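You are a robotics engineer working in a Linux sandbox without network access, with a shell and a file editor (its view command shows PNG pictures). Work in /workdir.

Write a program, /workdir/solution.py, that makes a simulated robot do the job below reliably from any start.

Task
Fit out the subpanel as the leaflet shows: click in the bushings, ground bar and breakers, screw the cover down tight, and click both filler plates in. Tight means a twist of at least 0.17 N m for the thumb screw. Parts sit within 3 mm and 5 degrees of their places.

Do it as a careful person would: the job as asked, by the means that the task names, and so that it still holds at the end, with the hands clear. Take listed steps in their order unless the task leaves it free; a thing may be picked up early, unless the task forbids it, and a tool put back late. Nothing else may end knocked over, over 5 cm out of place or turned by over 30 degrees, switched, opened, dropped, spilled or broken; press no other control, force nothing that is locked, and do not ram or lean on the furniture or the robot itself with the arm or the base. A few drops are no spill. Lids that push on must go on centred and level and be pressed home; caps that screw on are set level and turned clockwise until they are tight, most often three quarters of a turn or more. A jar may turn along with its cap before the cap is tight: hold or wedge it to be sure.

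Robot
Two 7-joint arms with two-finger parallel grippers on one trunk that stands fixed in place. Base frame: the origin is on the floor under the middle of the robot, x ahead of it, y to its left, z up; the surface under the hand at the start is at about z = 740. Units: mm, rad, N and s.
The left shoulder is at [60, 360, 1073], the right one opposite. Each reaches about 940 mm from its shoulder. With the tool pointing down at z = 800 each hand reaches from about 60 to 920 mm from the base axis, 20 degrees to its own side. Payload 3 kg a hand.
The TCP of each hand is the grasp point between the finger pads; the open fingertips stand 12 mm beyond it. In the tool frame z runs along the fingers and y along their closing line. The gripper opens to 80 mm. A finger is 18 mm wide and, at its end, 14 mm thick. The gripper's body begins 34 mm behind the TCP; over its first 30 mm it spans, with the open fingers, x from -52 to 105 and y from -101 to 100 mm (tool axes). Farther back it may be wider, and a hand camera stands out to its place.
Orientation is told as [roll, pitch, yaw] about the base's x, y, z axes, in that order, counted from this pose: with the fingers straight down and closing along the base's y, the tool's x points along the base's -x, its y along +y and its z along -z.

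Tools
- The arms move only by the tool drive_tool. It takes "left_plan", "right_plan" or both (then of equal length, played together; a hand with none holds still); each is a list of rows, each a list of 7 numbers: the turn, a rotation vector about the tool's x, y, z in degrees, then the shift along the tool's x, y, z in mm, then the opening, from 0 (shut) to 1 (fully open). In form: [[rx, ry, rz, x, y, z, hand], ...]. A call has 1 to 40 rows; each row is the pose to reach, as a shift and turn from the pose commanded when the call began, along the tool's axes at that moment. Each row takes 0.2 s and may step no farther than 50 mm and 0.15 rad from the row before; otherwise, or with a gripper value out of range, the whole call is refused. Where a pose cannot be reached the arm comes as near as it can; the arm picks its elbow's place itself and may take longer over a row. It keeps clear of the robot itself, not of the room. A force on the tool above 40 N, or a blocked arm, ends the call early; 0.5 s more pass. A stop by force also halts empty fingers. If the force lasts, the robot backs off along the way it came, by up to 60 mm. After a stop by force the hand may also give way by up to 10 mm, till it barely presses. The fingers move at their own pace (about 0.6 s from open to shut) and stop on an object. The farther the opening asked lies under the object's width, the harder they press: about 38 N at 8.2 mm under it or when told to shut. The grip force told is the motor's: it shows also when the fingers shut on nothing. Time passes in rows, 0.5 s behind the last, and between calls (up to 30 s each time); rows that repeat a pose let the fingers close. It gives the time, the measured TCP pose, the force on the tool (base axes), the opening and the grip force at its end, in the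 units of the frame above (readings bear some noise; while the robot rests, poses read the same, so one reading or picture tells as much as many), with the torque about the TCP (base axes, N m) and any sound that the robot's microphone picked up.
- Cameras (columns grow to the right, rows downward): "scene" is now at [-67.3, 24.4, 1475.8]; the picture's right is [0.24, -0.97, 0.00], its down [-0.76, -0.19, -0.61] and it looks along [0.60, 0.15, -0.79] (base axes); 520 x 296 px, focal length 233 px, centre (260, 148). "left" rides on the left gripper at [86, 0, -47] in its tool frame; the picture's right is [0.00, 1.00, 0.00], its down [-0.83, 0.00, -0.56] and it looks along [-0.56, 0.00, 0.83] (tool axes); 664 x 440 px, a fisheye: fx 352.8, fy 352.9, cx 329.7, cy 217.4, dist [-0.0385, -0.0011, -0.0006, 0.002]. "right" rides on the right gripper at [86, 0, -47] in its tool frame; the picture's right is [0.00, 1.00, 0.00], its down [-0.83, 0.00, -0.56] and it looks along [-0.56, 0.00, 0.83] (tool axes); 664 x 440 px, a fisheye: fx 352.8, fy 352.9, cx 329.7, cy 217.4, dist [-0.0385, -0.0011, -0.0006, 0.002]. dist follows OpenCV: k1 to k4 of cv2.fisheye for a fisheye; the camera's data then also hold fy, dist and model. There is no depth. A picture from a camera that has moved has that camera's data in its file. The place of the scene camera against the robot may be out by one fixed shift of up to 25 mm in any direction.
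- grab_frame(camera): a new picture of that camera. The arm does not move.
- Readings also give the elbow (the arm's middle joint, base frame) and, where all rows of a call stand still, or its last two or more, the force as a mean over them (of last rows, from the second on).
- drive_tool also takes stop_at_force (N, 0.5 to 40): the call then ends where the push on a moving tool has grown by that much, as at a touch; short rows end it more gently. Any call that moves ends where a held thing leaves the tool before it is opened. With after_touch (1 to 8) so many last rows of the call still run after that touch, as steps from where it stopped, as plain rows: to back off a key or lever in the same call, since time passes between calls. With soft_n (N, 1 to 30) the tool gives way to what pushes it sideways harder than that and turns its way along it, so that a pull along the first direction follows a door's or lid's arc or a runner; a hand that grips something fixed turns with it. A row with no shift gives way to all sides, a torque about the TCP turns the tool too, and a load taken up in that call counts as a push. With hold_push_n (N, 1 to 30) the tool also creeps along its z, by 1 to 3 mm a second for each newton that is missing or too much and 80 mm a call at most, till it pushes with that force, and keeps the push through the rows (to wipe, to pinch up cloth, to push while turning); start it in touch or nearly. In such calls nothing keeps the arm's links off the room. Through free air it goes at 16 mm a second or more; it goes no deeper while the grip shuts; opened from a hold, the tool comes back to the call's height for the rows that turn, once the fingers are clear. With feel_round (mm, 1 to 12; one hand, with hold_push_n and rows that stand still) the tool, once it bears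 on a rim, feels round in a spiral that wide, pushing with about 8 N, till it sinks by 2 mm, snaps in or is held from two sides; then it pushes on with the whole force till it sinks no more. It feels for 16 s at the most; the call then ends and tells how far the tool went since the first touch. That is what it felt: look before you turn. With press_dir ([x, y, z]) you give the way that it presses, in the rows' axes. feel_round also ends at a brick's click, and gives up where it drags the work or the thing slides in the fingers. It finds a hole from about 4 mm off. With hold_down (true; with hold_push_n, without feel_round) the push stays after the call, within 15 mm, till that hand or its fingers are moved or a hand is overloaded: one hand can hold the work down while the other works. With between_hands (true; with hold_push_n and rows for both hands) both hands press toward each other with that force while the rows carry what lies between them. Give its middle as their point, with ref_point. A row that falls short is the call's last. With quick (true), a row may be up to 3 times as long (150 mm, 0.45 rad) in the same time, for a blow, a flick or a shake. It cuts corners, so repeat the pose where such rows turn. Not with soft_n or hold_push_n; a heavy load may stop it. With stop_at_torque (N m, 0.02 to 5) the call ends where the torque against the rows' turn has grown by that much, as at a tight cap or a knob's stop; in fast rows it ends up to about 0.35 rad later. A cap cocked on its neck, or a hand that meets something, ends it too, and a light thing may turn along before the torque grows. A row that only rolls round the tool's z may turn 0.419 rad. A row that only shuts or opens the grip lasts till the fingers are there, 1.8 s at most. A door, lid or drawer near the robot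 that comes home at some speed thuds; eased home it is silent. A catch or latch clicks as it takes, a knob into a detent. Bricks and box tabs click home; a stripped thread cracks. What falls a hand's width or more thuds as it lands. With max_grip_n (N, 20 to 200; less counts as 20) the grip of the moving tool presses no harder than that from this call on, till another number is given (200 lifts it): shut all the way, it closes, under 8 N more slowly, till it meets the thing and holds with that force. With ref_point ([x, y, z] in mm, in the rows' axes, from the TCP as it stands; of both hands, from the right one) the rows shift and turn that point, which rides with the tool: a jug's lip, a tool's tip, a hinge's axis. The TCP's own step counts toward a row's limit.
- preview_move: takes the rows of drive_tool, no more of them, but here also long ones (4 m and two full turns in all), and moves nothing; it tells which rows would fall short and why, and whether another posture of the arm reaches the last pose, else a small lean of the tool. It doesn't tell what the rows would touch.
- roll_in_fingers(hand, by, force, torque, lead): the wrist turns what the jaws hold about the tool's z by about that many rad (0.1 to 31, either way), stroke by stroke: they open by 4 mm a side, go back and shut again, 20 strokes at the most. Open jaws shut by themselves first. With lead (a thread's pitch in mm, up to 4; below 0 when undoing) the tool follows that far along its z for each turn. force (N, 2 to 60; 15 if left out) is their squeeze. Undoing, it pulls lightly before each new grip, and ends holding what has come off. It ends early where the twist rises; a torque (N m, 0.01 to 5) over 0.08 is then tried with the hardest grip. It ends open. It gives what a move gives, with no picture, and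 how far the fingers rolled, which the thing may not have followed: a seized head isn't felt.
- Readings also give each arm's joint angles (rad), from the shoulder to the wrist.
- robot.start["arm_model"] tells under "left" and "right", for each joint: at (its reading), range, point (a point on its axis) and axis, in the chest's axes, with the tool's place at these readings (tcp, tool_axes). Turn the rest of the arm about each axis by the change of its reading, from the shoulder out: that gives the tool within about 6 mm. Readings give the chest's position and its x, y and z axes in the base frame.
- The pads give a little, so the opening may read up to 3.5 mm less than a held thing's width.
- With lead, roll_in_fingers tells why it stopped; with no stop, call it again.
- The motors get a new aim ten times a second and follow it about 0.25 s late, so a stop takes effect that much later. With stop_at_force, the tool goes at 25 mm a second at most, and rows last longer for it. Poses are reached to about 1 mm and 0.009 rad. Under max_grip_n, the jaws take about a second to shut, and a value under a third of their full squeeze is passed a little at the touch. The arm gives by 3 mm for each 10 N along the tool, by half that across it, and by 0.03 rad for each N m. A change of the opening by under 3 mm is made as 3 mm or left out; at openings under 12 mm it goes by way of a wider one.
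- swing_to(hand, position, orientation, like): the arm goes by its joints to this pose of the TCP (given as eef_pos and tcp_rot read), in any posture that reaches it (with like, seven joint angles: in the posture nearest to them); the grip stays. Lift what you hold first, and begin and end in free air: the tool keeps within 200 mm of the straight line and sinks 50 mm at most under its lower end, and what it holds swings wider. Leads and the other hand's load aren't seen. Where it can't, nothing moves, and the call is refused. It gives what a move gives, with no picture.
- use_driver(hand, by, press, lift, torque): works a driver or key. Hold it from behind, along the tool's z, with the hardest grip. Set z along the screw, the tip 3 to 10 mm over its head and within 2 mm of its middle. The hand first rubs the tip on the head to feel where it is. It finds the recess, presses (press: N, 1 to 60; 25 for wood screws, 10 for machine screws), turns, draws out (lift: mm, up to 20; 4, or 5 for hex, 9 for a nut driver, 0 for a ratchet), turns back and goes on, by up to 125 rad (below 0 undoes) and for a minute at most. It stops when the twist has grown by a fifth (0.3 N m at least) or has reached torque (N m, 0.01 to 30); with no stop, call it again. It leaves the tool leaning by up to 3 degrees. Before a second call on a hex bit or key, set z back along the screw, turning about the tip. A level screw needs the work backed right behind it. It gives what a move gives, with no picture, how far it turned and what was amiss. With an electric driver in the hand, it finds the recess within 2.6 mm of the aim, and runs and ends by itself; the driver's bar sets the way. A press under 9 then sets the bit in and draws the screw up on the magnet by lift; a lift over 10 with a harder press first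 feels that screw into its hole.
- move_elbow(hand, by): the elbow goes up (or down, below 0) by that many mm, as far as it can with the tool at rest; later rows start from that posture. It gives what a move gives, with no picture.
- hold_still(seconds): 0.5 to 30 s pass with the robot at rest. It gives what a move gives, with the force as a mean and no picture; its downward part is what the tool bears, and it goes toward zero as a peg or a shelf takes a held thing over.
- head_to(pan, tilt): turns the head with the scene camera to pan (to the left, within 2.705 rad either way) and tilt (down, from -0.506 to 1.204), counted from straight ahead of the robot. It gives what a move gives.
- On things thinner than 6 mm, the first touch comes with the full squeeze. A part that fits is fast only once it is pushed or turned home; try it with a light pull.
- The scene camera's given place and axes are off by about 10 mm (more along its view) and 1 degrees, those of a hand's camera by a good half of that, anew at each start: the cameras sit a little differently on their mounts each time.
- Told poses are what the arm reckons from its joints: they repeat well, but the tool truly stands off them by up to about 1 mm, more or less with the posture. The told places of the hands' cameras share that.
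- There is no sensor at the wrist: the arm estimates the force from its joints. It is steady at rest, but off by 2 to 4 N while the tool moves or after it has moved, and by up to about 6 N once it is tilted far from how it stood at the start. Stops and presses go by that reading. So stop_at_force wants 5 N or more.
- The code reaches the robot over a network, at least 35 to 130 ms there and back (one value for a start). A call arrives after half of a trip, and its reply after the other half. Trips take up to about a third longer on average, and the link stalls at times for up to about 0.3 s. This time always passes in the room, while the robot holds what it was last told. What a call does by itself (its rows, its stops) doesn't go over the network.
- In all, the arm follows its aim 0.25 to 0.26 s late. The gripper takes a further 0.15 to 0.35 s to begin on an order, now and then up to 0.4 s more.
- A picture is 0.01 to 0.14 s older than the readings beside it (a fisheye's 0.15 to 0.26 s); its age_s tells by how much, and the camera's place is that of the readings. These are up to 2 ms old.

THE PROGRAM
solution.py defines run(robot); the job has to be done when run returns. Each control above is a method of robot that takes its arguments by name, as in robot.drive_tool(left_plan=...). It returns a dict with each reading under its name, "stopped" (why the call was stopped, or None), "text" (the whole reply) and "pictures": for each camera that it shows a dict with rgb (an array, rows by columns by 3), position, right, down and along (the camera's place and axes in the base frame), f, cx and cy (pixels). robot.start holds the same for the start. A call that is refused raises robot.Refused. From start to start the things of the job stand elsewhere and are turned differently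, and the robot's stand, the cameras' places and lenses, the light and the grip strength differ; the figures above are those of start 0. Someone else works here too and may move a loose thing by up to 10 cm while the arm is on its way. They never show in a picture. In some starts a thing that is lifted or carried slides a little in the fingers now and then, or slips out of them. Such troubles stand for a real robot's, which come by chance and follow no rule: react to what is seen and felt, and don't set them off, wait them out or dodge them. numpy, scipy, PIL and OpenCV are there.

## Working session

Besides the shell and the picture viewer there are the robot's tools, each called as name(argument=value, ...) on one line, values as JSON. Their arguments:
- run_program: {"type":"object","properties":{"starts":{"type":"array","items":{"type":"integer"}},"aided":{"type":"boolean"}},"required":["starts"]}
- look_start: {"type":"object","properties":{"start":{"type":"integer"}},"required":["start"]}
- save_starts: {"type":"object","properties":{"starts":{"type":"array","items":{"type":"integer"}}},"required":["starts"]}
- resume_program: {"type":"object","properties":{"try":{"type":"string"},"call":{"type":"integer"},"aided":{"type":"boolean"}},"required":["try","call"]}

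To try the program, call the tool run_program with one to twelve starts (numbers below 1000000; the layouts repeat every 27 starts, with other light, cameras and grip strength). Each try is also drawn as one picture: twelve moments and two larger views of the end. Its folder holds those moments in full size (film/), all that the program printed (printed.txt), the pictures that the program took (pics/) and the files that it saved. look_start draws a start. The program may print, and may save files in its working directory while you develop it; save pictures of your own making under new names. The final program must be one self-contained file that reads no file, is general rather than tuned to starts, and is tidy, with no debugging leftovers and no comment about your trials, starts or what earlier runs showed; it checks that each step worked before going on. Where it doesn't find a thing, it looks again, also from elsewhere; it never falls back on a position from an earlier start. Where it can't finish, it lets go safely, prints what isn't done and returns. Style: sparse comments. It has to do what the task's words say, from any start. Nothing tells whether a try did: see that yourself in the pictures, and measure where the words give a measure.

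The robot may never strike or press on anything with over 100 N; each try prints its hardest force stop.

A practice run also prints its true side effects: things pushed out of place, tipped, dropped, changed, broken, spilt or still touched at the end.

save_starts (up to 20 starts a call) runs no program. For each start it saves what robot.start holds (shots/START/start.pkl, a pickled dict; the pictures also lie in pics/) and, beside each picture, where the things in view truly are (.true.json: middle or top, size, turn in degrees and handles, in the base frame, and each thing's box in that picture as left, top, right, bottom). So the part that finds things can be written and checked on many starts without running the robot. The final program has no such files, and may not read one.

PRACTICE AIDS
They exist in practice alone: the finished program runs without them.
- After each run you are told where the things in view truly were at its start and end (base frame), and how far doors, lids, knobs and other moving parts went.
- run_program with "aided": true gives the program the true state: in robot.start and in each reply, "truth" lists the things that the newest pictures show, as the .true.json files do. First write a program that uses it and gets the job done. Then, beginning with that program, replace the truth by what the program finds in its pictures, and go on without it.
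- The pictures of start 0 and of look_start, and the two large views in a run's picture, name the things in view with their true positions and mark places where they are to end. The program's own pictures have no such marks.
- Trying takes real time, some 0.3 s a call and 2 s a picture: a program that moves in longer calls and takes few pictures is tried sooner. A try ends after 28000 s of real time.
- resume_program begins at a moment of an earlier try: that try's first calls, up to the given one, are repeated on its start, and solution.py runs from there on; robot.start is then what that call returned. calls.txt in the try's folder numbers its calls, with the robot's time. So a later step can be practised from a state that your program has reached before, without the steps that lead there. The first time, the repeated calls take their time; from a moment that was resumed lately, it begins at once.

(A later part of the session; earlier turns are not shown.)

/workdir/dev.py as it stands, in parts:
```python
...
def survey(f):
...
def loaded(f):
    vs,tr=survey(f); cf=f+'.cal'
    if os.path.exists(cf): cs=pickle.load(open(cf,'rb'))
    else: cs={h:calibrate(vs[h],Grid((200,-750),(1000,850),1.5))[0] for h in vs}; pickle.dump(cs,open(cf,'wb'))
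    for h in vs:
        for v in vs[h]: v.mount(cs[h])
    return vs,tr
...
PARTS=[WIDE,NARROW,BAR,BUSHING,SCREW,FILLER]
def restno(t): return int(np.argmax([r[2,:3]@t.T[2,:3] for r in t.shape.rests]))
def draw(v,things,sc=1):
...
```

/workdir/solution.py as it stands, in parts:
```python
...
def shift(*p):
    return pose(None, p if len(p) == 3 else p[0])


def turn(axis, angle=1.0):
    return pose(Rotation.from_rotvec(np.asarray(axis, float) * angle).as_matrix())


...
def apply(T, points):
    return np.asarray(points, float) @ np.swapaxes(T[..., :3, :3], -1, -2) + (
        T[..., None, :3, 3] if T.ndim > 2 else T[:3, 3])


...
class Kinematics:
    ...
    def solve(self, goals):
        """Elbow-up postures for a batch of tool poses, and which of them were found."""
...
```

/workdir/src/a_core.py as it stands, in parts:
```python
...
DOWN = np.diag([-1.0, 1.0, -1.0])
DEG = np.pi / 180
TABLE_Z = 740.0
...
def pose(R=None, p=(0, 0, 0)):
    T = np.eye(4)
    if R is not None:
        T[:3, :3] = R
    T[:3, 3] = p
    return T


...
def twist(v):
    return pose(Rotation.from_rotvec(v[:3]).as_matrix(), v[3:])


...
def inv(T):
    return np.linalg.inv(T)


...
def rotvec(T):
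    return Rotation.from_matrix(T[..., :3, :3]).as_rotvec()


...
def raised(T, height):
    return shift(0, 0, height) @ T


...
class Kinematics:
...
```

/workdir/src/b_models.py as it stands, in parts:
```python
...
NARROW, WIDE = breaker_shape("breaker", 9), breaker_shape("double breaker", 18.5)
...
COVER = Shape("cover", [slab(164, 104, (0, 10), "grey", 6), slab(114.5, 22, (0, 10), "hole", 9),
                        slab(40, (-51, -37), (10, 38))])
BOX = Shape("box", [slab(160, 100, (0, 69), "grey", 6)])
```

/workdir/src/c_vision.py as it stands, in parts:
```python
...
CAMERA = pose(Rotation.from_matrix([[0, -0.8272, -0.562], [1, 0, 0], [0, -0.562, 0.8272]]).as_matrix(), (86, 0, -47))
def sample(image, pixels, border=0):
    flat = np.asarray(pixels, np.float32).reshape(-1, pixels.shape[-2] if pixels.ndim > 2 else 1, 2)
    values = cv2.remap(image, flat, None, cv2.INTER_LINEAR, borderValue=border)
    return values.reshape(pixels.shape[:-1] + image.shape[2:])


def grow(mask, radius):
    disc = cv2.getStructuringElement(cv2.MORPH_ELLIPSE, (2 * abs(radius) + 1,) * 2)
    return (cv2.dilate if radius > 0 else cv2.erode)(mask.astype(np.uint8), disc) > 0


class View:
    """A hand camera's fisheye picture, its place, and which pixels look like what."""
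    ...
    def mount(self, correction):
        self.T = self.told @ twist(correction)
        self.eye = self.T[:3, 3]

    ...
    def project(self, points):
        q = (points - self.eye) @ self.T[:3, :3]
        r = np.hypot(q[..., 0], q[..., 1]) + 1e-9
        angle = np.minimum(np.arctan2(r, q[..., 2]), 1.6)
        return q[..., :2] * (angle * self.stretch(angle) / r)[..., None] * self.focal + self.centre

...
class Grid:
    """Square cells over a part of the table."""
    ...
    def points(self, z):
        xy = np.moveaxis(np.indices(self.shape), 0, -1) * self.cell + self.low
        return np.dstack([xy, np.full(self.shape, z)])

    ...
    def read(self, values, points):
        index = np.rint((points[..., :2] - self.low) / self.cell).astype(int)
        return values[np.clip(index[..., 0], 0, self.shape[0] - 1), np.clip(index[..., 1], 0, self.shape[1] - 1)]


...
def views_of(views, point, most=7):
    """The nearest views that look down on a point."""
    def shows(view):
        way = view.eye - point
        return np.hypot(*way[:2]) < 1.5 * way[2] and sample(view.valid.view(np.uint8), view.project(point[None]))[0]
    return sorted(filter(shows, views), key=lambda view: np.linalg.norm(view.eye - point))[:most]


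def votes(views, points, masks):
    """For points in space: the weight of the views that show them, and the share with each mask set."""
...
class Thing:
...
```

```bash
cd /workdir && export OMP_NUM_THREADS=1 OPENBLAS_NUM_THREADS=1; cat > /tmp/crop.py <<'E'
exec(open('/workdir/dev.py').read())
# usage: start:x,y ...
rows=[]
for a in sys.argv[1:]:
    s,xy=a.split(':'); p=np.array([*map(float,xy.split(',')),752.])
    vs,tr=loaded(glob.glob(f'runs/01[6-9]_start{s}/survey.pkl')[0]); A=vs['left']+vs['right']
    row=[]
    for v in views_of(A,p,6):
        c=v.project(p[None])[0]; r=int(75*v.focal[0]/np.linalg.norm(v.eye-p))
        im=cv2.getRectSubPix((255*(v.rgb/255.)**0.7).astype(np.uint8),(2*r,2*r),tuple(map(float,c)))
        row.append(cv2.resize(im,(200,200),interpolation=cv2.INTER_CUBIC)[::-1,::-1,::-1])
    row+= [np.zeros((200,200,3),np.uint8)]*(6-len(row)); rows.append(np.hstack(row))
cv2.imwrite('/tmp/crop.png',np.vstack(rows))
E
python /tmp/crop.py 32:839,-167 34:789,162 40:743,126 48:891,-77 46:615,-143 53:800,-175
```

```text
(no output)
```

View /tmp/crop.png

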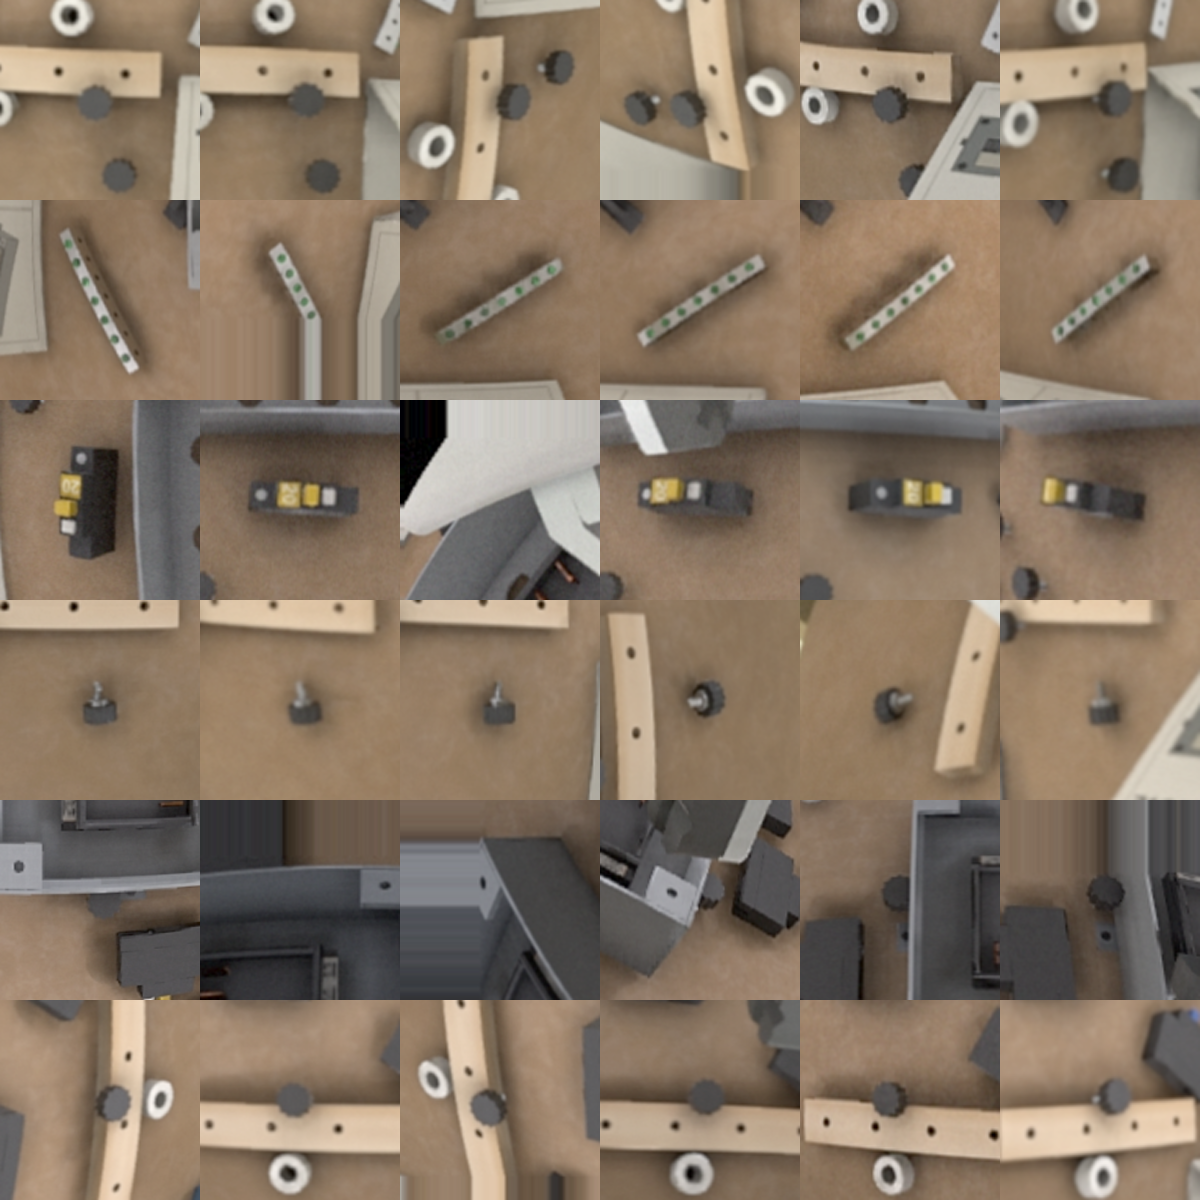

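```bash
cd /workdir && export OMP_NUM_THREADS=1 OPENBLAS_NUM_THREADS=1; cat > src/d_arm.py <<'E'


# ---------------------------------------------------------------- arms

class Arm:
    """One arm with its latest readings. Moves are reckoned from the measured pose."""

    def __init__(self, robot, side):
        self.robot, self.side, self.sign = robot, side, 1 if side == "left" else -1
        chest = pose(np.array(robot.start["chest axes"]).T, robot.start["chest position"])
        self.kinematics = Kinematics(robot.start["arm_model"][side], chest)
        self.mount, self.offset, self.opening = np.zeros(6), np.zeros(3), 80.0
        self.read(robot.start)

    def read(self, reply):
        def value(name):
            return np.array(reply[f"{self.side}_{name}"], float)
        self.T = pose(Rotation.from_euler("xyz", value("tcp_rot")).as_matrix() @ DOWN, value("eef_pos"))
        self.q, self.gap, self.force = value("joint angles"), float(value("finger_gap")), value("wrist_force")
        self.stopped, self.text = reply.get("stopped"), reply.get("text", "")
        return reply

    def send(self, rows, **options):
        """Plays poses given in the tool's present frame."""
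        plan = [[*(rotvec(T) / DEG).tolist(), *T[:3, 3].tolist(), float(np.clip(self.opening / 80, 0, 1))] for T in rows]
        return self.read(self.robot.drive_tool(**{f"{self.side}_plan": plan}, **options))

    def step(self, move, stride=40.0, **options):
        """A straight move given in the tool's frame; False if something stopped it."""
        vector = np.r_[rotvec(move), move[:3, 3]]
        count = int(np.ceil(max(np.linalg.norm(vector[3:]) / stride, np.linalg.norm(vector[:3]) / 0.12, 1)))
        self.send([twist(vector * (k + 1) / min(count, 40)) for k in range(min(count, 40))], **options)
        return not self.stopped

    def go(self, goal, stride=40.0, **options):
        return self.step(inv(self.T) @ goal, stride, **options)

    def rise(self, height, stride=40.0, **options):
        return self.go(raised(self.T, height), stride, **options)

    def set_fingers(self, opening, **options):
        self.opening = opening
        self.send([np.eye(4)], **options)

    def swing(self, goal, q):
        angles = Rotation.from_matrix(goal[:3, :3] @ DOWN).as_euler("xyz")
        self.read(self.robot.swing_to(hand=self.side, position=goal[:3, 3].tolist(), orientation=angles.tolist(),
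                                      like=np.asarray(q).tolist()))

    def look(self):
        self.read(self.robot.hold_still(seconds=0.5))
        picture = self.robot.grab_frame(camera=self.side)["pictures"][self.side]
        picture = dict(picture, position=np.array(picture["position"]) - self.offset)
        return View(picture, self.T, self.gap, self.mount)
E
python - <<'E'
exec(open('/workdir/dev.py').read())
for s in (34,46):
  for n,c,T in pickle.load(open(f'/tmp/det{s}.pkl','rb')):
    if n=='box': print(s,T[:3,3],rotvec(T)/DEG)
  print(pickle.load(open(glob.glob(f'runs/01*_start{s}/survey.pkl.cal')[0],'rb')))
  vs,tr=loaded(glob.glob(f'runs/01*_start{s}/survey.pkl')[0]); print([t for t in tr if t['name']=='ground bar'])
E
grep -n "robot\.\|def " xlib.py | head -30
```

```text
34 [590.41 -19.73 740.  ] [ -0.  -0. -90.]
{'left': array([ 0.01, -0.01, -0.01,  1.68,  0.96, -6.73]), 'right': array([ 0.01, -0.01, -0.  , -1.1 ,  7.8 ,  3.61])}
[{'name': 'ground bar', 'centre': [789.0, 162.0, 748.0], 'size': [110.0, 10.0, 16.0], 'yaw': -59.0, 'tilt': 0, 'foot_top_z': [740.0, 756.0]}]
46 [640.54  30.79 740.  ] [ 0.    0.   90.07]
{'left': array([ -0.  ,   0.01,  -0.  ,   3.65,  -2.77, -14.3 ]), 'right': array([-0.01, -0.01,  0.01,  3.71,  3.39,  3.5 ])}
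[{'name': 'ground bar', 'centre': [793.0, 236.0, 748.0], 'size': [110.0, 10.0, 16.0], 'yaw': -80.0, 'tilt': 0, 'foot_top_z': [740.0, 756.0], 'box': [212, 114, 230, 119]}]
5:def rot(rpy): return Rot.from_euler('xyz',rpy).as_matrix()@R0
6:def rpy(R): return Rot.from_matrix(R@R0).as_euler('xyz')
7:def Rz(a): return Rot.from_euler('z',a).as_matrix()
8:def unit(v): v=np.array(v,float); return v/np.linalg.norm(v)
11:    def __init__(s,robot):
12:        s.r=robot; st=robot.start
13:        if 'left_eef_pos' not in st: st=robot.hold_still(seconds=0.5)
18:    def rep(s,h,r,tag=''):
21:    def sync(s,h):
23:    def go(s,h,p=None,R=None,g=None,step=40,n=None,hold=0,tag='',**kw):
36:    def rel(s,h,d,**kw): return s.go(h,s.cmd[h][0]+np.array(d,float),**kw)
37:    def pic(s,c,name=None):
43:    def look(s,h,tgt,dist,az,el,roll=0,name=None):
```

```bash
cd /workdir && cat > exp.py <<'E'


def run(robot):
    np.set_printoptions(precision=1,suppress=True)
    L,Rt=Arm(robot,'left'),Arm(robot,'right')
    def swing(a,T):
        q,ok=a.kinematics.solve(T); assert ok[0],T[:3,3]; a.swing(T,q[0])
    B=shift(590.4,-19.7,740)@turn(Z,-90*DEG)
    swing(Rt,shift(300,-680,1080)@pose(DOWN))
    def tool(x,y,tip,lean,yaw=0):   # closing along Y_b, fingertips' middle at (x,y,tip)
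        return B@shift(x,y,tip)@turn(X,-lean*DEG)@turn(Z,yaw*DEG)@pose(DOWN)@shift(0,0,-12)
    swing(L,tool(0,-75,200,0,180))
    def probe(x,y,lean,gap,yaw=180,low=8):
        L.opening=gap
        L.go(tool(x,y,110,lean,yaw)); L.go(tool(x,y,75,lean,yaw)); L.go(tool(x,y,75,lean,yaw))
        L.go(tool(x,y,low,lean,yaw),stride=2.5,stop_at_force=6)
        p=apply(inv(B)@L.T,[0,0,12]); print((x,y,lean,gap,yaw),'tip',p,'F',L.force@B[:3,:3],'gap',L.gap,bool(L.stopped))
        L.go(tool(x,y,110,lean,yaw))
    for lean in (0,4,8,12,16): probe(0,-75,lean,10)
    probe(0,-72,0,10); probe(0,-68,0,10); probe(0,-64,0,10)
    probe(0,-75,8,0); probe(0,-78,12,10); probe(0,-75,12,16)
    probe(20,-75,12,10)
    robot.head_to(pan=2.0,tilt=-0.4)
E
cat src/*.py exp.py > solution.py
```

```text
(no output)
```

run_program(starts=[7])

```text
start 7: the program crashed; ended at 2 s after 1 calls; force stops 0; side effects: none; picture: runs/019_start7/film.png
truly, at the start (base frame, mm): panel cover middle [671.0, 412.0, 759.0], turned -166.0 degrees; cable bushing middle [360.0, -322.0, 751.0], turned 164.0 degrees; cable bushing middle [928.0, -339.0, 751.0], turned -97.0 degrees; cable bushing middle [344.0, -240.0, 751.0], turned 155.0 degrees; cable bushing middle [542.0, -377.0, 751.0], turned 32.0 degrees; ground bar middle [789.0, 162.0, 748.0], turned -59.0 degrees; fifty amp breaker middle [455.0, -147.0, 759.0], turned 13.0 degrees; thirty amp breaker middle [762.0, -314.0, 759.0], turned -24.0 degrees; twenty amp breaker middle [569.0, -222.0, 750.0], turned -132.0 degrees; ground fault breaker middle [667.0, -441.0, 749.0], turned -36.0 degrees; fifteen amp breaker middle [359.0, -473.0, 749.0], turned 159.0 degrees; twenty amp breaker middle [717.0, -540.0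, 749.0], turned 172.0 degrees; ground fault breaker middle [736.0, -192.0, 749.0], turned -30.0 degrees; fifteen amp breaker middle [537.0, -551.0, 749.0], turned -28.0 degrees; thumb screw middle [799.0, -35.0, 755.0], turned -49.0 degrees; thumb screw middle [560.0, -303.0, 755.0], turned -110.0 degrees
truly, at the end (base frame, mm): panel cover middle [671.0, 412.0, 759.0], turned -166.0 degrees; cable bushing middle [360.0, -322.0, 751.0], turned 164.0 degrees; cable bushing middle [928.0, -339.0, 751.0], turned -97.0 degrees; cable bushing middle [344.0, -240.0, 751.0], turned 155.0 degrees; cable bushing middle [542.0, -377.0, 751.0], turned 32.0 degrees; ground bar middle [789.0, 162.0, 748.0], turned -59.0 degrees; fifty amp breaker middle [455.0, -147.0, 759.0], turned 13.0 degrees; thirty amp breaker middle [762.0, -314.0, 759.0], turned -24.0 degrees; twenty amp breaker middle [569.0, -222.0, 750.0], turned -132.0 degrees; ground fault breaker middle [667.0, -441.0, 749.0], turned -36.0 degrees; fifteen amp breaker middle [359.0, -473.0, 749.0], turned 159.0 degrees; twenty amp breaker middle [717.0, -540.0, 749.0], turned 172.0 degrees; ground fault breaker middle [736.0, -192.0, 749.0], turned -30.0 degrees; fifteen amp breaker middle [537.0, -551.0, 749.0], turned -28.0 degrees; thumb screw middle [799.0, -35.0, 755.0], turned -49.0 degrees; thumb screw middle [560.0, -303.0, 755.0], turned -110.0 degrees
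Traceback (most recent call last):
  File "solution.py", line 729, in run
    swing(L,tool(0,-75,200,0,180))
    ~~~~~^^^^^^^^^^^^^^^^^^^^^^^^^
  File "solution.py", line 724, in swing
    q,ok=a.kinematics.solve(T); assert ok[0],T[:3,3]; a.swing(T,q[0])
                                       ~~^^^
AssertionError: [515.4 -19.7 952. ]
```

```bash
cd /workdir && sed -i 's/swing(L,tool(0,-75,200,0,180))/swing(L,tool(0,-75,200,0,0))/; s/def probe(x,y,lean,gap,yaw=180/def probe(x,y,lean,gap,yaw=0/' exp.py && cat src/*.py exp.py > solution.py
```

```text
(no output)
```

run_program(starts=[7])

```text
start 7: the program ran to its end; ended at 105 s after 63 calls; force stops 0; side effects: none; picture: runs/020_start7/film.png
truly, at the start (base frame, mm): panel cover middle [671.0, 412.0, 759.0], turned -166.0 degrees; cable bushing middle [360.0, -322.0, 751.0], turned 164.0 degrees; cable bushing middle [928.0, -339.0, 751.0], turned -97.0 degrees; cable bushing middle [344.0, -240.0, 751.0], turned 155.0 degrees; cable bushing middle [542.0, -377.0, 751.0], turned 32.0 degrees; ground bar middle [789.0, 162.0, 748.0], turned -59.0 degrees; fifty amp breaker middle [455.0, -147.0, 759.0], turned 13.0 degrees; thirty amp breaker middle [762.0, -314.0, 759.0], turned -24.0 degrees; twenty amp breaker middle [569.0, -222.0, 750.0], turned -132.0 degrees; ground fault breaker middle [667.0, -441.0, 749.0], turned -36.0 degrees; fifteen amp breaker middle [359.0, -473.0, 749.0], turned 159.0 degrees; twenty amp breaker middle [717.0, -540.0, 749.0], turned 172.0 degrees; ground fault breaker middle [736.0, -192.0, 749.0], turned -30.0 degrees; fifteen amp breaker middle [537.0, -551.0, 749.0], turned -28.0 degrees; thumb screw middle [799.0, -35.0, 755.0], turned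 -49.0 degrees; thumb screw middle [560.0, -303.0, 755.0], turned -110.0 degrees
truly, at the end (base frame, mm): panel cover middle [671.0, 412.0, 759.0], turned -166.0 degrees; cable bushing middle [360.0, -322.0, 751.0], turned 164.0 degrees; cable bushing middle [928.0, -339.0, 751.0], turned -97.0 degrees; cable bushing middle [344.0, -240.0, 751.0], turned 155.0 degrees; cable bushing middle [542.0, -377.0, 751.0], turned 32.0 degrees; ground bar middle [789.0, 162.0, 748.0], turned -59.0 degrees; fifty amp breaker middle [455.0, -147.0, 759.0], turned 13.0 degrees; thirty amp breaker middle [762.0, -314.0, 759.0], turned -24.0 degrees; twenty amp breaker middle [569.0, -222.0, 750.0], turned -132.0 degrees; ground fault breaker middle [667.0, -441.0, 749.0], turned -36.0 degrees; fifteen amp breaker middle [359.0, -473.0, 749.0], turned 159.0 degrees; twenty amp breaker middle [717.0, -540.0, 749.0], turned 172.0 degrees; ground fault breaker middle [736.0, -192.0, 749.0], turned -30.0 degrees; fifteen amp breaker middle [537.0, -551.0, 749.0], turned -28.0 degrees; thumb screw middle [799.0, -35.0, 755.0], turned -49.0 degrees; thumb screw middle [560.0, -303.0, 755.0], turned -110.0 degrees
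(0, -75, 0, 10, 0) tip [ -0.1 -73.2  44.7] F [-1.1  2.4 -0.4] gap 10.0 True
(0, -75, 4, 10, 0) tip [  0.2 -73.4  40.2] F [-0.2  1.6  0.9] gap 10.0 True
(0, -75, 8, 10, 0) tip [  0.2 -74.2  35.9] F [ 2.9 -0.  -0.6] gap 10.3 True
(0, -75, 12, 10, 0) tip [  0.1 -75.1  21.9] F [ 0.7 -0.2 -0.6] gap 10.0 True
(0, -75, 16, 10, 0) tip [  0.3 -75.5  22.3] F [-0.5 -2.3 -1.6] gap 10.3 True
(0, -72, 0, 10, 0) tip [  0.2 -71.2  41.3] F [-0.2  0.7  1.7] gap 10.0 True
(0, -68, 0, 10, 0) tip [ -0.3 -66.9  26.2] F [ 0.6 -0.5 -0.4] gap 10.3 True
(0, -64, 0, 10, 0) tip [  0.4 -63.6  33.9] F [ 0.5 -0.1  0.1] gap 10.5 True
(0, -75, 8, 0, 0) tip [  0.3 -74.8  18.9] F [ 0.4 -2.7  1. ] gap 0.0 True
(0, -78, 12, 10, 0) tip [  0.3 -76.7  32.9] F [ 0.7  1.4 -1. ] gap 9.7 True
(0, -75, 12, 16, 0) tip [ -0.1 -73.5  33. ] F [-0.5  2.4 -0.8] gap 15.7 True
(20, -75, 12, 10, 0) tip [ 20.  -75.4  18.3] F [ 1.5 -0.1 -3. ] gap 9.2 True
```

```bash
cd /workdir && cat > exp.py <<'E'


import pickle
def run(robot):
    np.set_printoptions(precision=1,suppress=True)
    L,Rt=Arm(robot,'left'),Arm(robot,'right'); out=[]
    def swing(a,T):
        q,ok=a.kinematics.solve(T); assert ok[0],T[:3,3]; a.swing(T,q[0])
    def pic(a,tag):
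        a.read(robot.hold_still(seconds=0.5)); g=robot.grab_frame(camera=a.side); out.append(dict(tag=tag,hand=a.side,pic=g['pictures'][a.side],T=a.T,gap=a.gap))
        for t in g.get('truth') or []:
            if t['name']=='ground bar': print('   truth',tag,t['centre'],t['yaw'],t['tilt'])
    B=shift(590.4,-19.7,740)@turn(Z,-90*DEG)
    swing(Rt,shift(300,-680,1080)@pose(DOWN))
    bar=shift(789,162,740)@turn(Z,-59*DEG)
    g=shift(0,0,8)@pose(DOWN)@shift(0,0,-12)
    swing(L,raised(bar@g,220)); L.go(raised(bar@g,100)); pic(L,'hover')
    L.opening=24; L.go(raised(bar@g,30)); L.go(raised(bar@g,30)); pic(L,'low'); L.go(bar@g,stride=5,stop_at_force=8); print('at',(inv(bar)@L.T)[:3,3])
    L.set_fingers(0); print('gap',L.gap); L.rise(100); pic(L,'held'); L.rise(100)
    def at(x,y,h,lean=12): return B@shift(x,-75+y,h)@turn(X,-lean*DEG)@g
    swing(L,at(0,0,200)); L.go(at(0,0,90)); pic(L,'over'); L.go(at(0,0,28)); pic(L,'above')
    def probe(x,y,lean=12):
        L.go(at(x,y,24,lean));L.go(at(x,y,24,lean))
        L.go(at(x,y,8,lean),stride=1.5,stop_at_force=5)
        print((x,y,lean),'bottom',(inv(B)@L.T@inv(g))[:3,3],'F',L.force@B[:3,:3],'gap',L.gap,bool(L.stopped),'snap' in L.text)
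    for xy in ((0,1.5),(0,3),(0,-1.5),(2,0),(-2,0),(4,0),(0,0)):
        probe(*xy)
        if xy!=(0,0): L.rise(8)
    pic(L,'in')
    L.set_fingers(15); print('open',L.gap,L.force); pic(L,'released'); L.step(shift(0,0,-40),stride=8); L.rise(50); pic(L,'after')
    def tip(x,h): return B@shift(x,-73,h)@turn(Z,-90*DEG)@pose(DOWN)@shift(0,0,-12)
    print(L.kinematics.solve(np.array([tip(0,100),tip(0,100)@turn(Z,np.pi)]))[1])
    L.opening=0; L.go(tip(0,100)); L.go(tip(0,40)); L.go(tip(0,40))
    L.go(tip(0,20),stride=1.5,stop_at_force=5); print('touch',apply(inv(B)@L.T,[0,0,12]),L.force,'snap' in L.text)
    L.rise(-16,stride=1.5,stop_at_force=30); print('press',apply(inv(B)@L.T,[0,0,12]),L.force,L.text[-300:])
    L.rise(20); L.opening=80; L.rise(80); pic(L,'end')
    pickle.dump(out,open('pics.pkl','wb'))
E
cat src/*.py exp.py > solution.py
```

```text
(no output)
```

run_program(starts=[34], aided=true)

```text
start 34: the program ran to its end; ended at 80 s after 67 calls; force stops 0; side effects: none; picture: runs/021_start34/film.png
truly, at the start (base frame, mm): panel cover middle [671.0, 412.0, 759.0], turned -166.0 degrees; cable bushing middle [360.0, -322.0, 751.0], turned 164.0 degrees; cable bushing middle [928.0, -339.0, 751.0], turned -97.0 degrees; cable bushing middle [344.0, -240.0, 751.0], turned 155.0 degrees; cable bushing middle [542.0, -377.0, 751.0], turned 32.0 degrees; ground bar middle [789.0, 162.0, 748.0], turned -59.0 degrees; fifty amp breaker middle [455.0, -147.0, 759.0], turned 13.0 degrees; thirty amp breaker middle [762.0, -314.0, 759.0], turned -24.0 degrees; twenty amp breaker middle [569.0, -222.0, 750.0], turned -132.0 degrees; ground fault breaker middle [667.0, -441.0, 749.0], turned -36.0 degrees; fifteen amp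 breaker middle [359.0, -473.0, 749.0], turned 159.0 degrees; twenty amp breaker middle [717.0, -540.0, 749.0], turned 172.0 degrees; ground fault breaker middle [736.0, -192.0, 749.0], turned -30.0 degrees; fifteen amp breaker middle [537.0, -551.0, 749.0], turned -28.0 degrees; thumb screw middle [799.0, -35.0, 755.0], turned -49.0 degrees; thumb screw middle [560.0, -303.0, 755.0], turned -110.0 degrees
truly, at the end (base frame, mm): panel cover middle [671.0, 412.0, 759.0], turned -166.0 degrees; cable bushing middle [360.0, -322.0, 751.0], turned 164.0 degrees; cable bushing middle [928.0, -339.0, 751.0], turned -97.0 degrees; cable bushing middle [344.0, -240.0, 751.0], turned 155.0 degrees; cable bushing middle [542.0, -377.0, 751.0], turned 32.0 degrees; ground bar middle [515.0, -20.0, 759.0], turned -90.0 degrees; fifty amp breaker middle [455.0, -147.0, 759.0], turned 13.0 degrees; thirty amp breaker middle [762.0, -314.0, 759.0], turned -24.0 degrees; twenty amp breaker middle [569.0, -222.0, 750.0], turned -132.0 degrees; ground fault breaker middle [667.0, -441.0, 749.0], turned -36.0 degrees; fifteen amp breaker middle [359.0, -473.0, 749.0], turned 159.0 degrees; twenty amp breaker middle [717.0, -540.0, 749.0], turned 172.0 degrees; ground fault breaker middle [736.0, -192.0, 749.0], turned -30.0 degrees; fifteen amp breaker middle [537.0, -551.0, 749.0], turned -28.0 degrees; thumb screw middle [799.0, -35.0, 755.0], turned -49.0 degrees; thumb screw middle [560.0, -303.0, 755.0], turned -110.0 degrees
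   truth hover [789.0, 162.0, 748.0] -59.0 0
   truth low [789.0, 162.0, 748.0] -59.0 0
at [ 0.1 -0.2 19.7]
gap 9.0
   truth held [789.0, 162.0, 848.0] -59.0 0
   truth over [518.0, -20.0, 838.0] -90.0 12
   truth above [518.0, -20.0, 776.0] -90.0 12
(0, 1.5, 12) bottom [ -0.7 -73.7  22.7] F [-0.2  0.3  1. ] gap 9.0 True False
(0, 3, 12) bottom [  0.2 -72.   22.3] F [-0.9 -0.5  1.6] gap 9.0 True False
(0, -1.5, 12) bottom [  0.8 -75.9  15.8] F [-0.7 -0.1  0.9] gap 9.0 True False
(2, 0, 12) bottom [  2.  -75.4  18.4] F [-0.1 -0.8  1. ] gap 9.0 True False
(-2, 0, 12) bottom [ -1.7 -75.2  19.2] F [ 1.  -0.6  1. ] gap 9.0 True False
(4, 0, 12) bottom [  4.  -75.1  19.3] F [-0.4 -0.5  0.2] gap 9.0 True False
(0, 0, 12) bottom [  0.7 -75.4  17.3] F [-0.5 -0.1  0.3] gap 9.0 True False
   truth in [516.0, -20.0, 765.0] -90.0 12
open 11.4 [-1.6 -1.1  2.2]
   truth released [515.0, -20.0, 760.0] -90.0 0
   truth after [515.0, -20.0, 760.0] -90.0 0
[ True  True]
touch [  0.5 -72.9  28.5] [0.3 1.1 1.9] False
press [  0.3 -73.1  27.5] [-0.5  0.6  0.2] on: [-0.0, 0.1, 1072.9]
chest axes: [[1.0, 0.0, 0.0], [0.0, 1.0, -0.0001], [0.0, 0.0001, 1.0]]
head pan, tilt: [-0.026, 0.874]
heard: snap
stopped in row 11 (left hand): the force on the tool changed by as much as was asked; the commanded pose now lies on the row's line, as far along as the tool got
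   truth end [515.0, -20.0, 759.0] -90.0 0
```

```bash
cd /workdir && python - <<'E'
import pickle,cv2,numpy as np
o=pickle.load(open('runs/021_start34/pics.pkl','rb')); d={e['tag']:e['pic']['rgb'][::-1,::-1,::-1] for e in o}
cv2.imwrite('/tmp/a.png',np.vstack([np.hstack([d['hover'],d['held']]),np.hstack([d['over'],d['after']])]))
E
```

```text
(no output)
```

View /tmp/a.png

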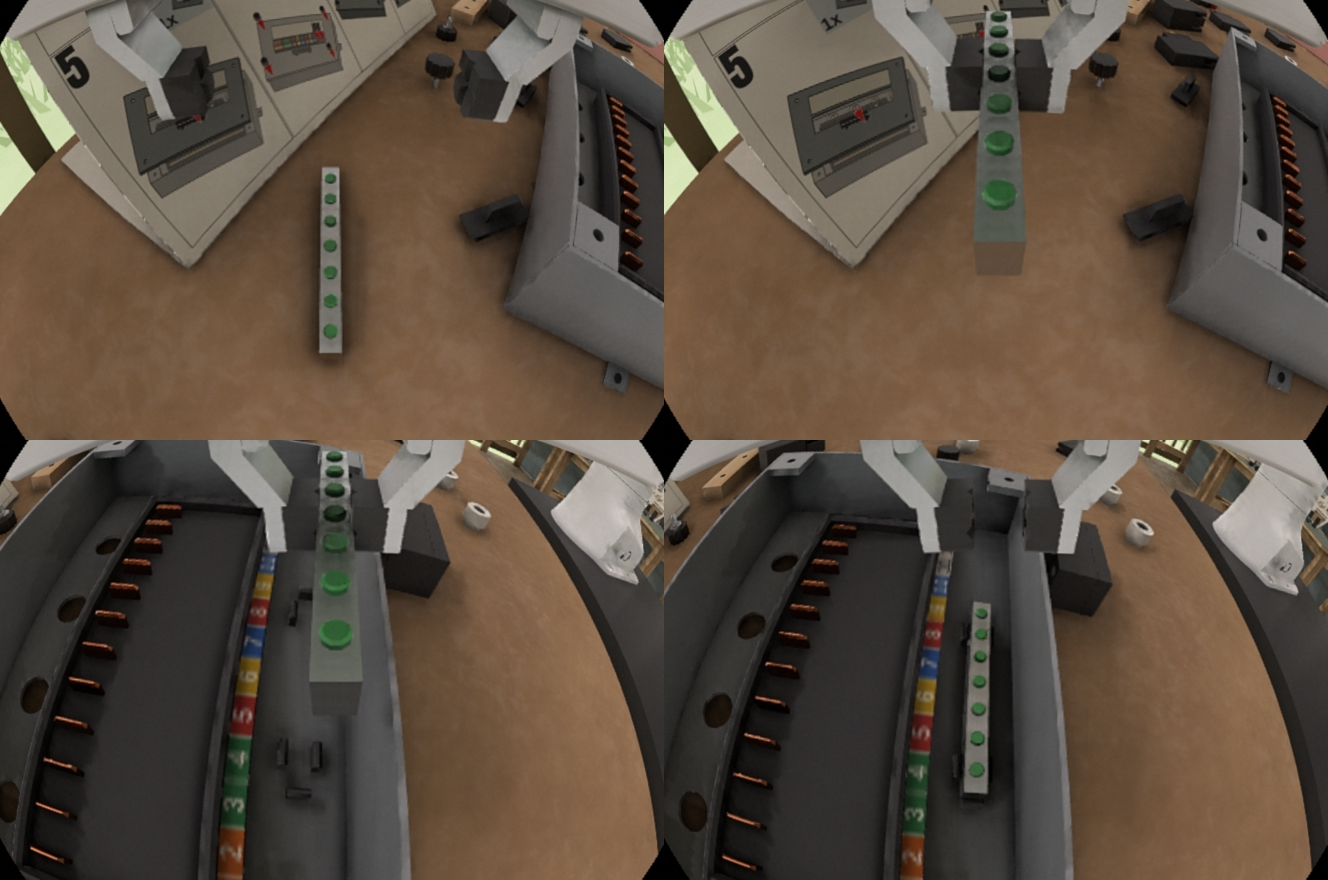

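```bash
cd /workdir && export OMP_NUM_THREADS=1 OPENBLAS_NUM_THREADS=1; python /tmp/crop.py 30:745,141 43:722,163 42:727,121 36:560,172 49:753,9
```

```text
(no output)
```

View /tmp/crop.png

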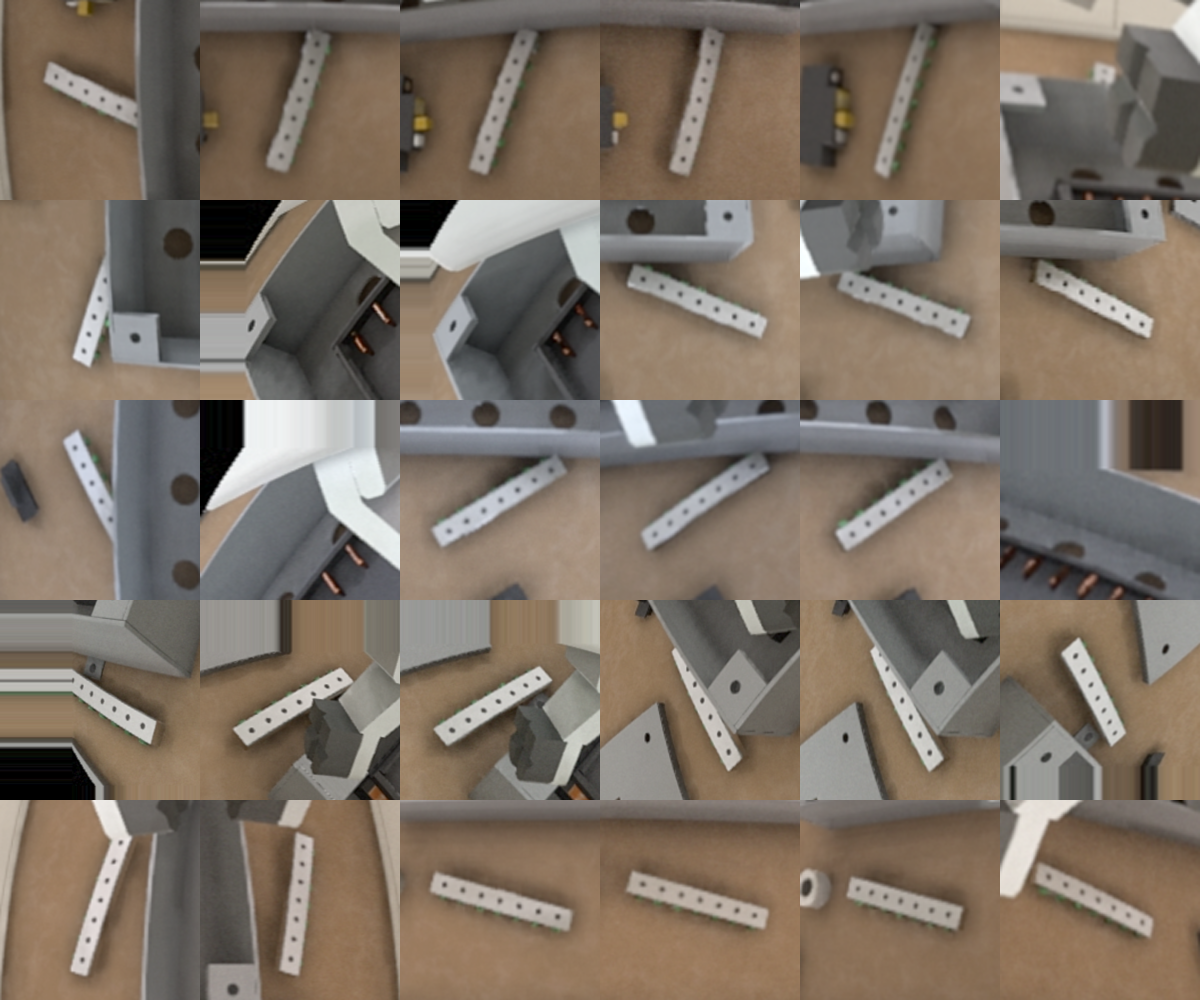

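```bash
cd /workdir && export OMP_NUM_THREADS=1 OPENBLAS_NUM_THREADS=1; cat > /tmp/o.py <<'E'
exec(open('/workdir/dev.py').read())
def ortho(v,T,xr,yr,sc=5,step=10):
    xs=np.arange(*xr,1/sc); ys=np.arange(*yr,1/sc)[::-1]
    P=np.dstack([*np.meshgrid(xs,ys),np.zeros((len(ys),len(xs)))])
    im=np.ascontiguousarray(sample((255*(v.rgb/255.)**0.7).astype(np.uint8),v.project(apply(T,P)))[...,::-1])
    for x in range(int(np.ceil(xr[0]/step))*step,xr[1],step):
        u=int((x-xr[0])*sc); cv2.line(im,(u,0),(u,7),(0,255,255),1); cv2.line(im,(u,im.shape[0]-7),(u,im.shape[0]),(0,255,255),1); cv2.putText(im,str(x),(u+1,17),0,0.3,(0,255,255))
        for y in range(int(np.ceil(yr[0]/step))*step,yr[1],step): cv2.circle(im,(u,int((yr[1]-y)*sc)-1),1,(255,255,0),-1)
    for y in range(int(np.ceil(yr[0]/step))*step,yr[1],step): cv2.putText(im,str(y),(0,int((yr[1]-y)*sc)+2),0,0.3,(0,255,255))
    return im
def stack(rows):
    rows=[np.hstack([np.pad(i,((0,max(j.shape[0] for j in r)-i.shape[0]),(0,4),(0,0))) for i in r]) for r in rows]
    w=max(r.shape[1] for r in rows); return np.vstack([np.pad(r,((0,4),(0,w-r.shape[1]),(0,0))) for r in rows])
SH={s.name:s for s in PARTS+[BOX,COVER]}
def dets(s): return [Thing(SH[n],T,c) for n,c,T in pickle.load(open(f'/tmp/det{s}.pkl','rb'))]
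def views(s):
    vs,tr=loaded(glob.glob(f'runs/01[6-9]_start{s}/survey.pkl')[0]); return vs['left']+vs['right']
E
cat > /tmp/m.py <<'E'
exec(open('/tmp/o.py').read())
cal=pickle.load(open('runs/016_start34/survey.pkl.cal','rb'))['left']
o={e['tag']:e for e in pickle.load(open('runs/021_start34/pics.pkl','rb'))}
def V(t):
    e=o[t]; v=View(e['pic'],e['T'],e['gap'],cal); v.told=e['T']@CAMERA; v.mount(cal); return v
B=shift(590.4,-19.7,740)@turn(Z,-90*DEG)
r1=[ortho(V('hover'),shift(789,162,756)@turn(Z,-59*DEG),(-62,62),(-12,12),8)]
r2=[ortho(V('end'),raised(B,27),(-125,125),(-66,-36),5)]
r3=[];r4=[]
for s in (34,):
    A=views(s)
    for t in dets(s):
        if t.shape in(NARROW,WIDE) and len(r3)<5:
            v=views_of(A,t.middle,1)[0]; up=np.sign(t.T[2,0])
            r3.append(ortho(v,t.T@shift(up*(t.shape.corners[:,0].max()-3),0,0)@pose(np.array([[0,0,1],[1,0,0],[0,1,0.]])),(-30,30),(35,75),4))
A=views(40); p=np.array([743,126,773.])
for v in views_of(A,p,5)[1:]:
    if len(r4)<3: r4.append(ortho(v,shift(743,126,740+66)@turn(Z,-4*DEG),(-20,20),(-25,25),5))
A=views(44)
for t in dets(44):
    if t.shape in(NARROW,WIDE) and restno(t)==0:
        v=min(views_of(A,t.middle,9),key=lambda v:np.hypot(*(v.eye-t.middle)[:2])); r4.append(ortho(v,t.T@shift(0,0,66),(-25,25),(-25,25),5))
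cv2.imwrite('/tmp/a.png',stack([r1,r2,r3,r4]))
E
python /tmp/m.py
```

```text
(no output)
```

View /tmp/a.png

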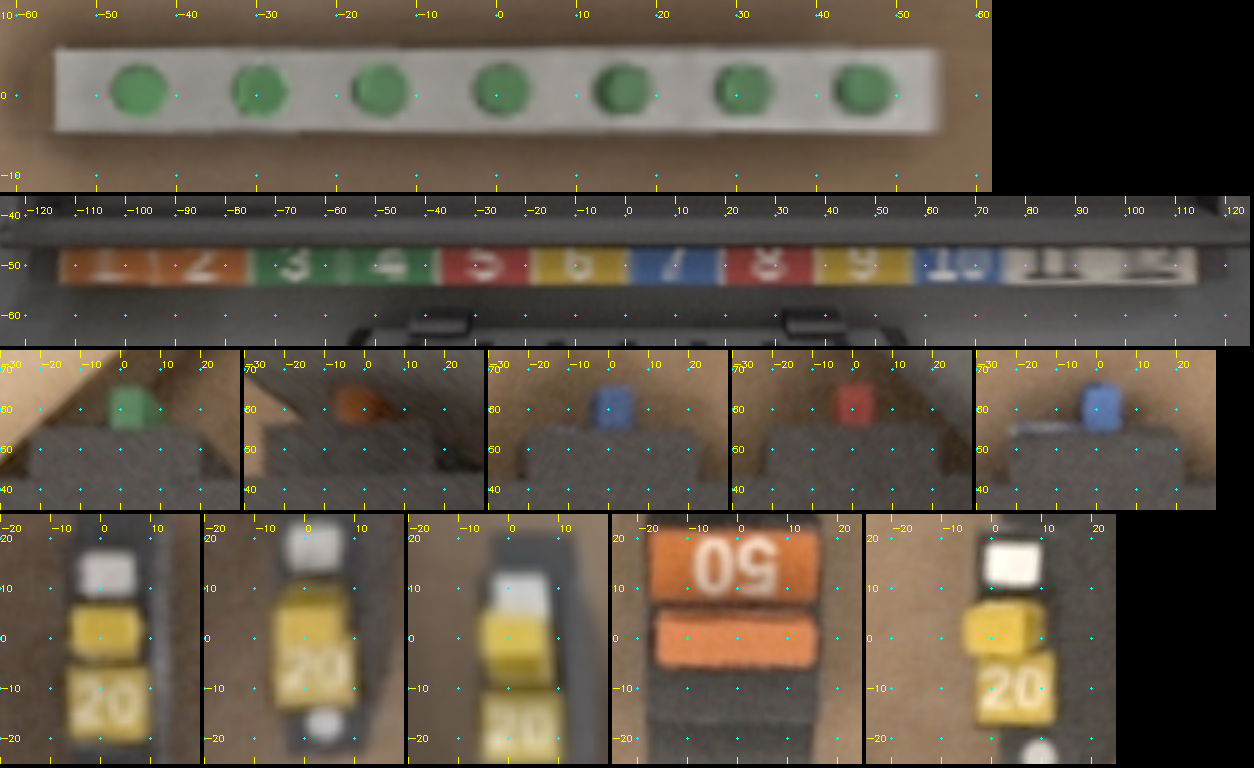

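```bash
cd /workdir && export OMP_NUM_THREADS=1 OPENBLAS_NUM_THREADS=1; cat > /tmp/m.py <<'E'
exec(open('/tmp/o.py').read())
ims=[]
for s in (33,46,38,28):
    A=views(s); G=Grid((190,-750),(1150,850),3)
    P=G.points(TABLE_Z); acc=0;w=0
    # height up to which no view has seen table
    H=np.zeros(G.shape)
    alive=np.ones(G.shape,bool)
    for z in range(4,330,8):
        n,bare=votes(A,G.points(TABLE_Z+z),lambda v:[grow(v.looks['table'],-1)])
        alive&=(bare<0.15)&(n>0.3); H[alive]=z
    im=cv2.applyColorMap((H/330*255).astype(np.uint8),cv2.COLORMAP_TURBO)[::-1,::-1]
    ims.append(np.ascontiguousarray(im))
A=views(33); v=[min(A,key=lambda v:np.hypot(*(v.eye[:2]-p))) for p in((850,-280),(790,-90))]
cv2.imwrite('/tmp/a.png',stack([ims[:2],ims[2:],[cv2.resize(draw(u,[]),None,fx=.8,fy=.8) for u in v]]))
E
python /tmp/m.py
```

```text
(no output)
```

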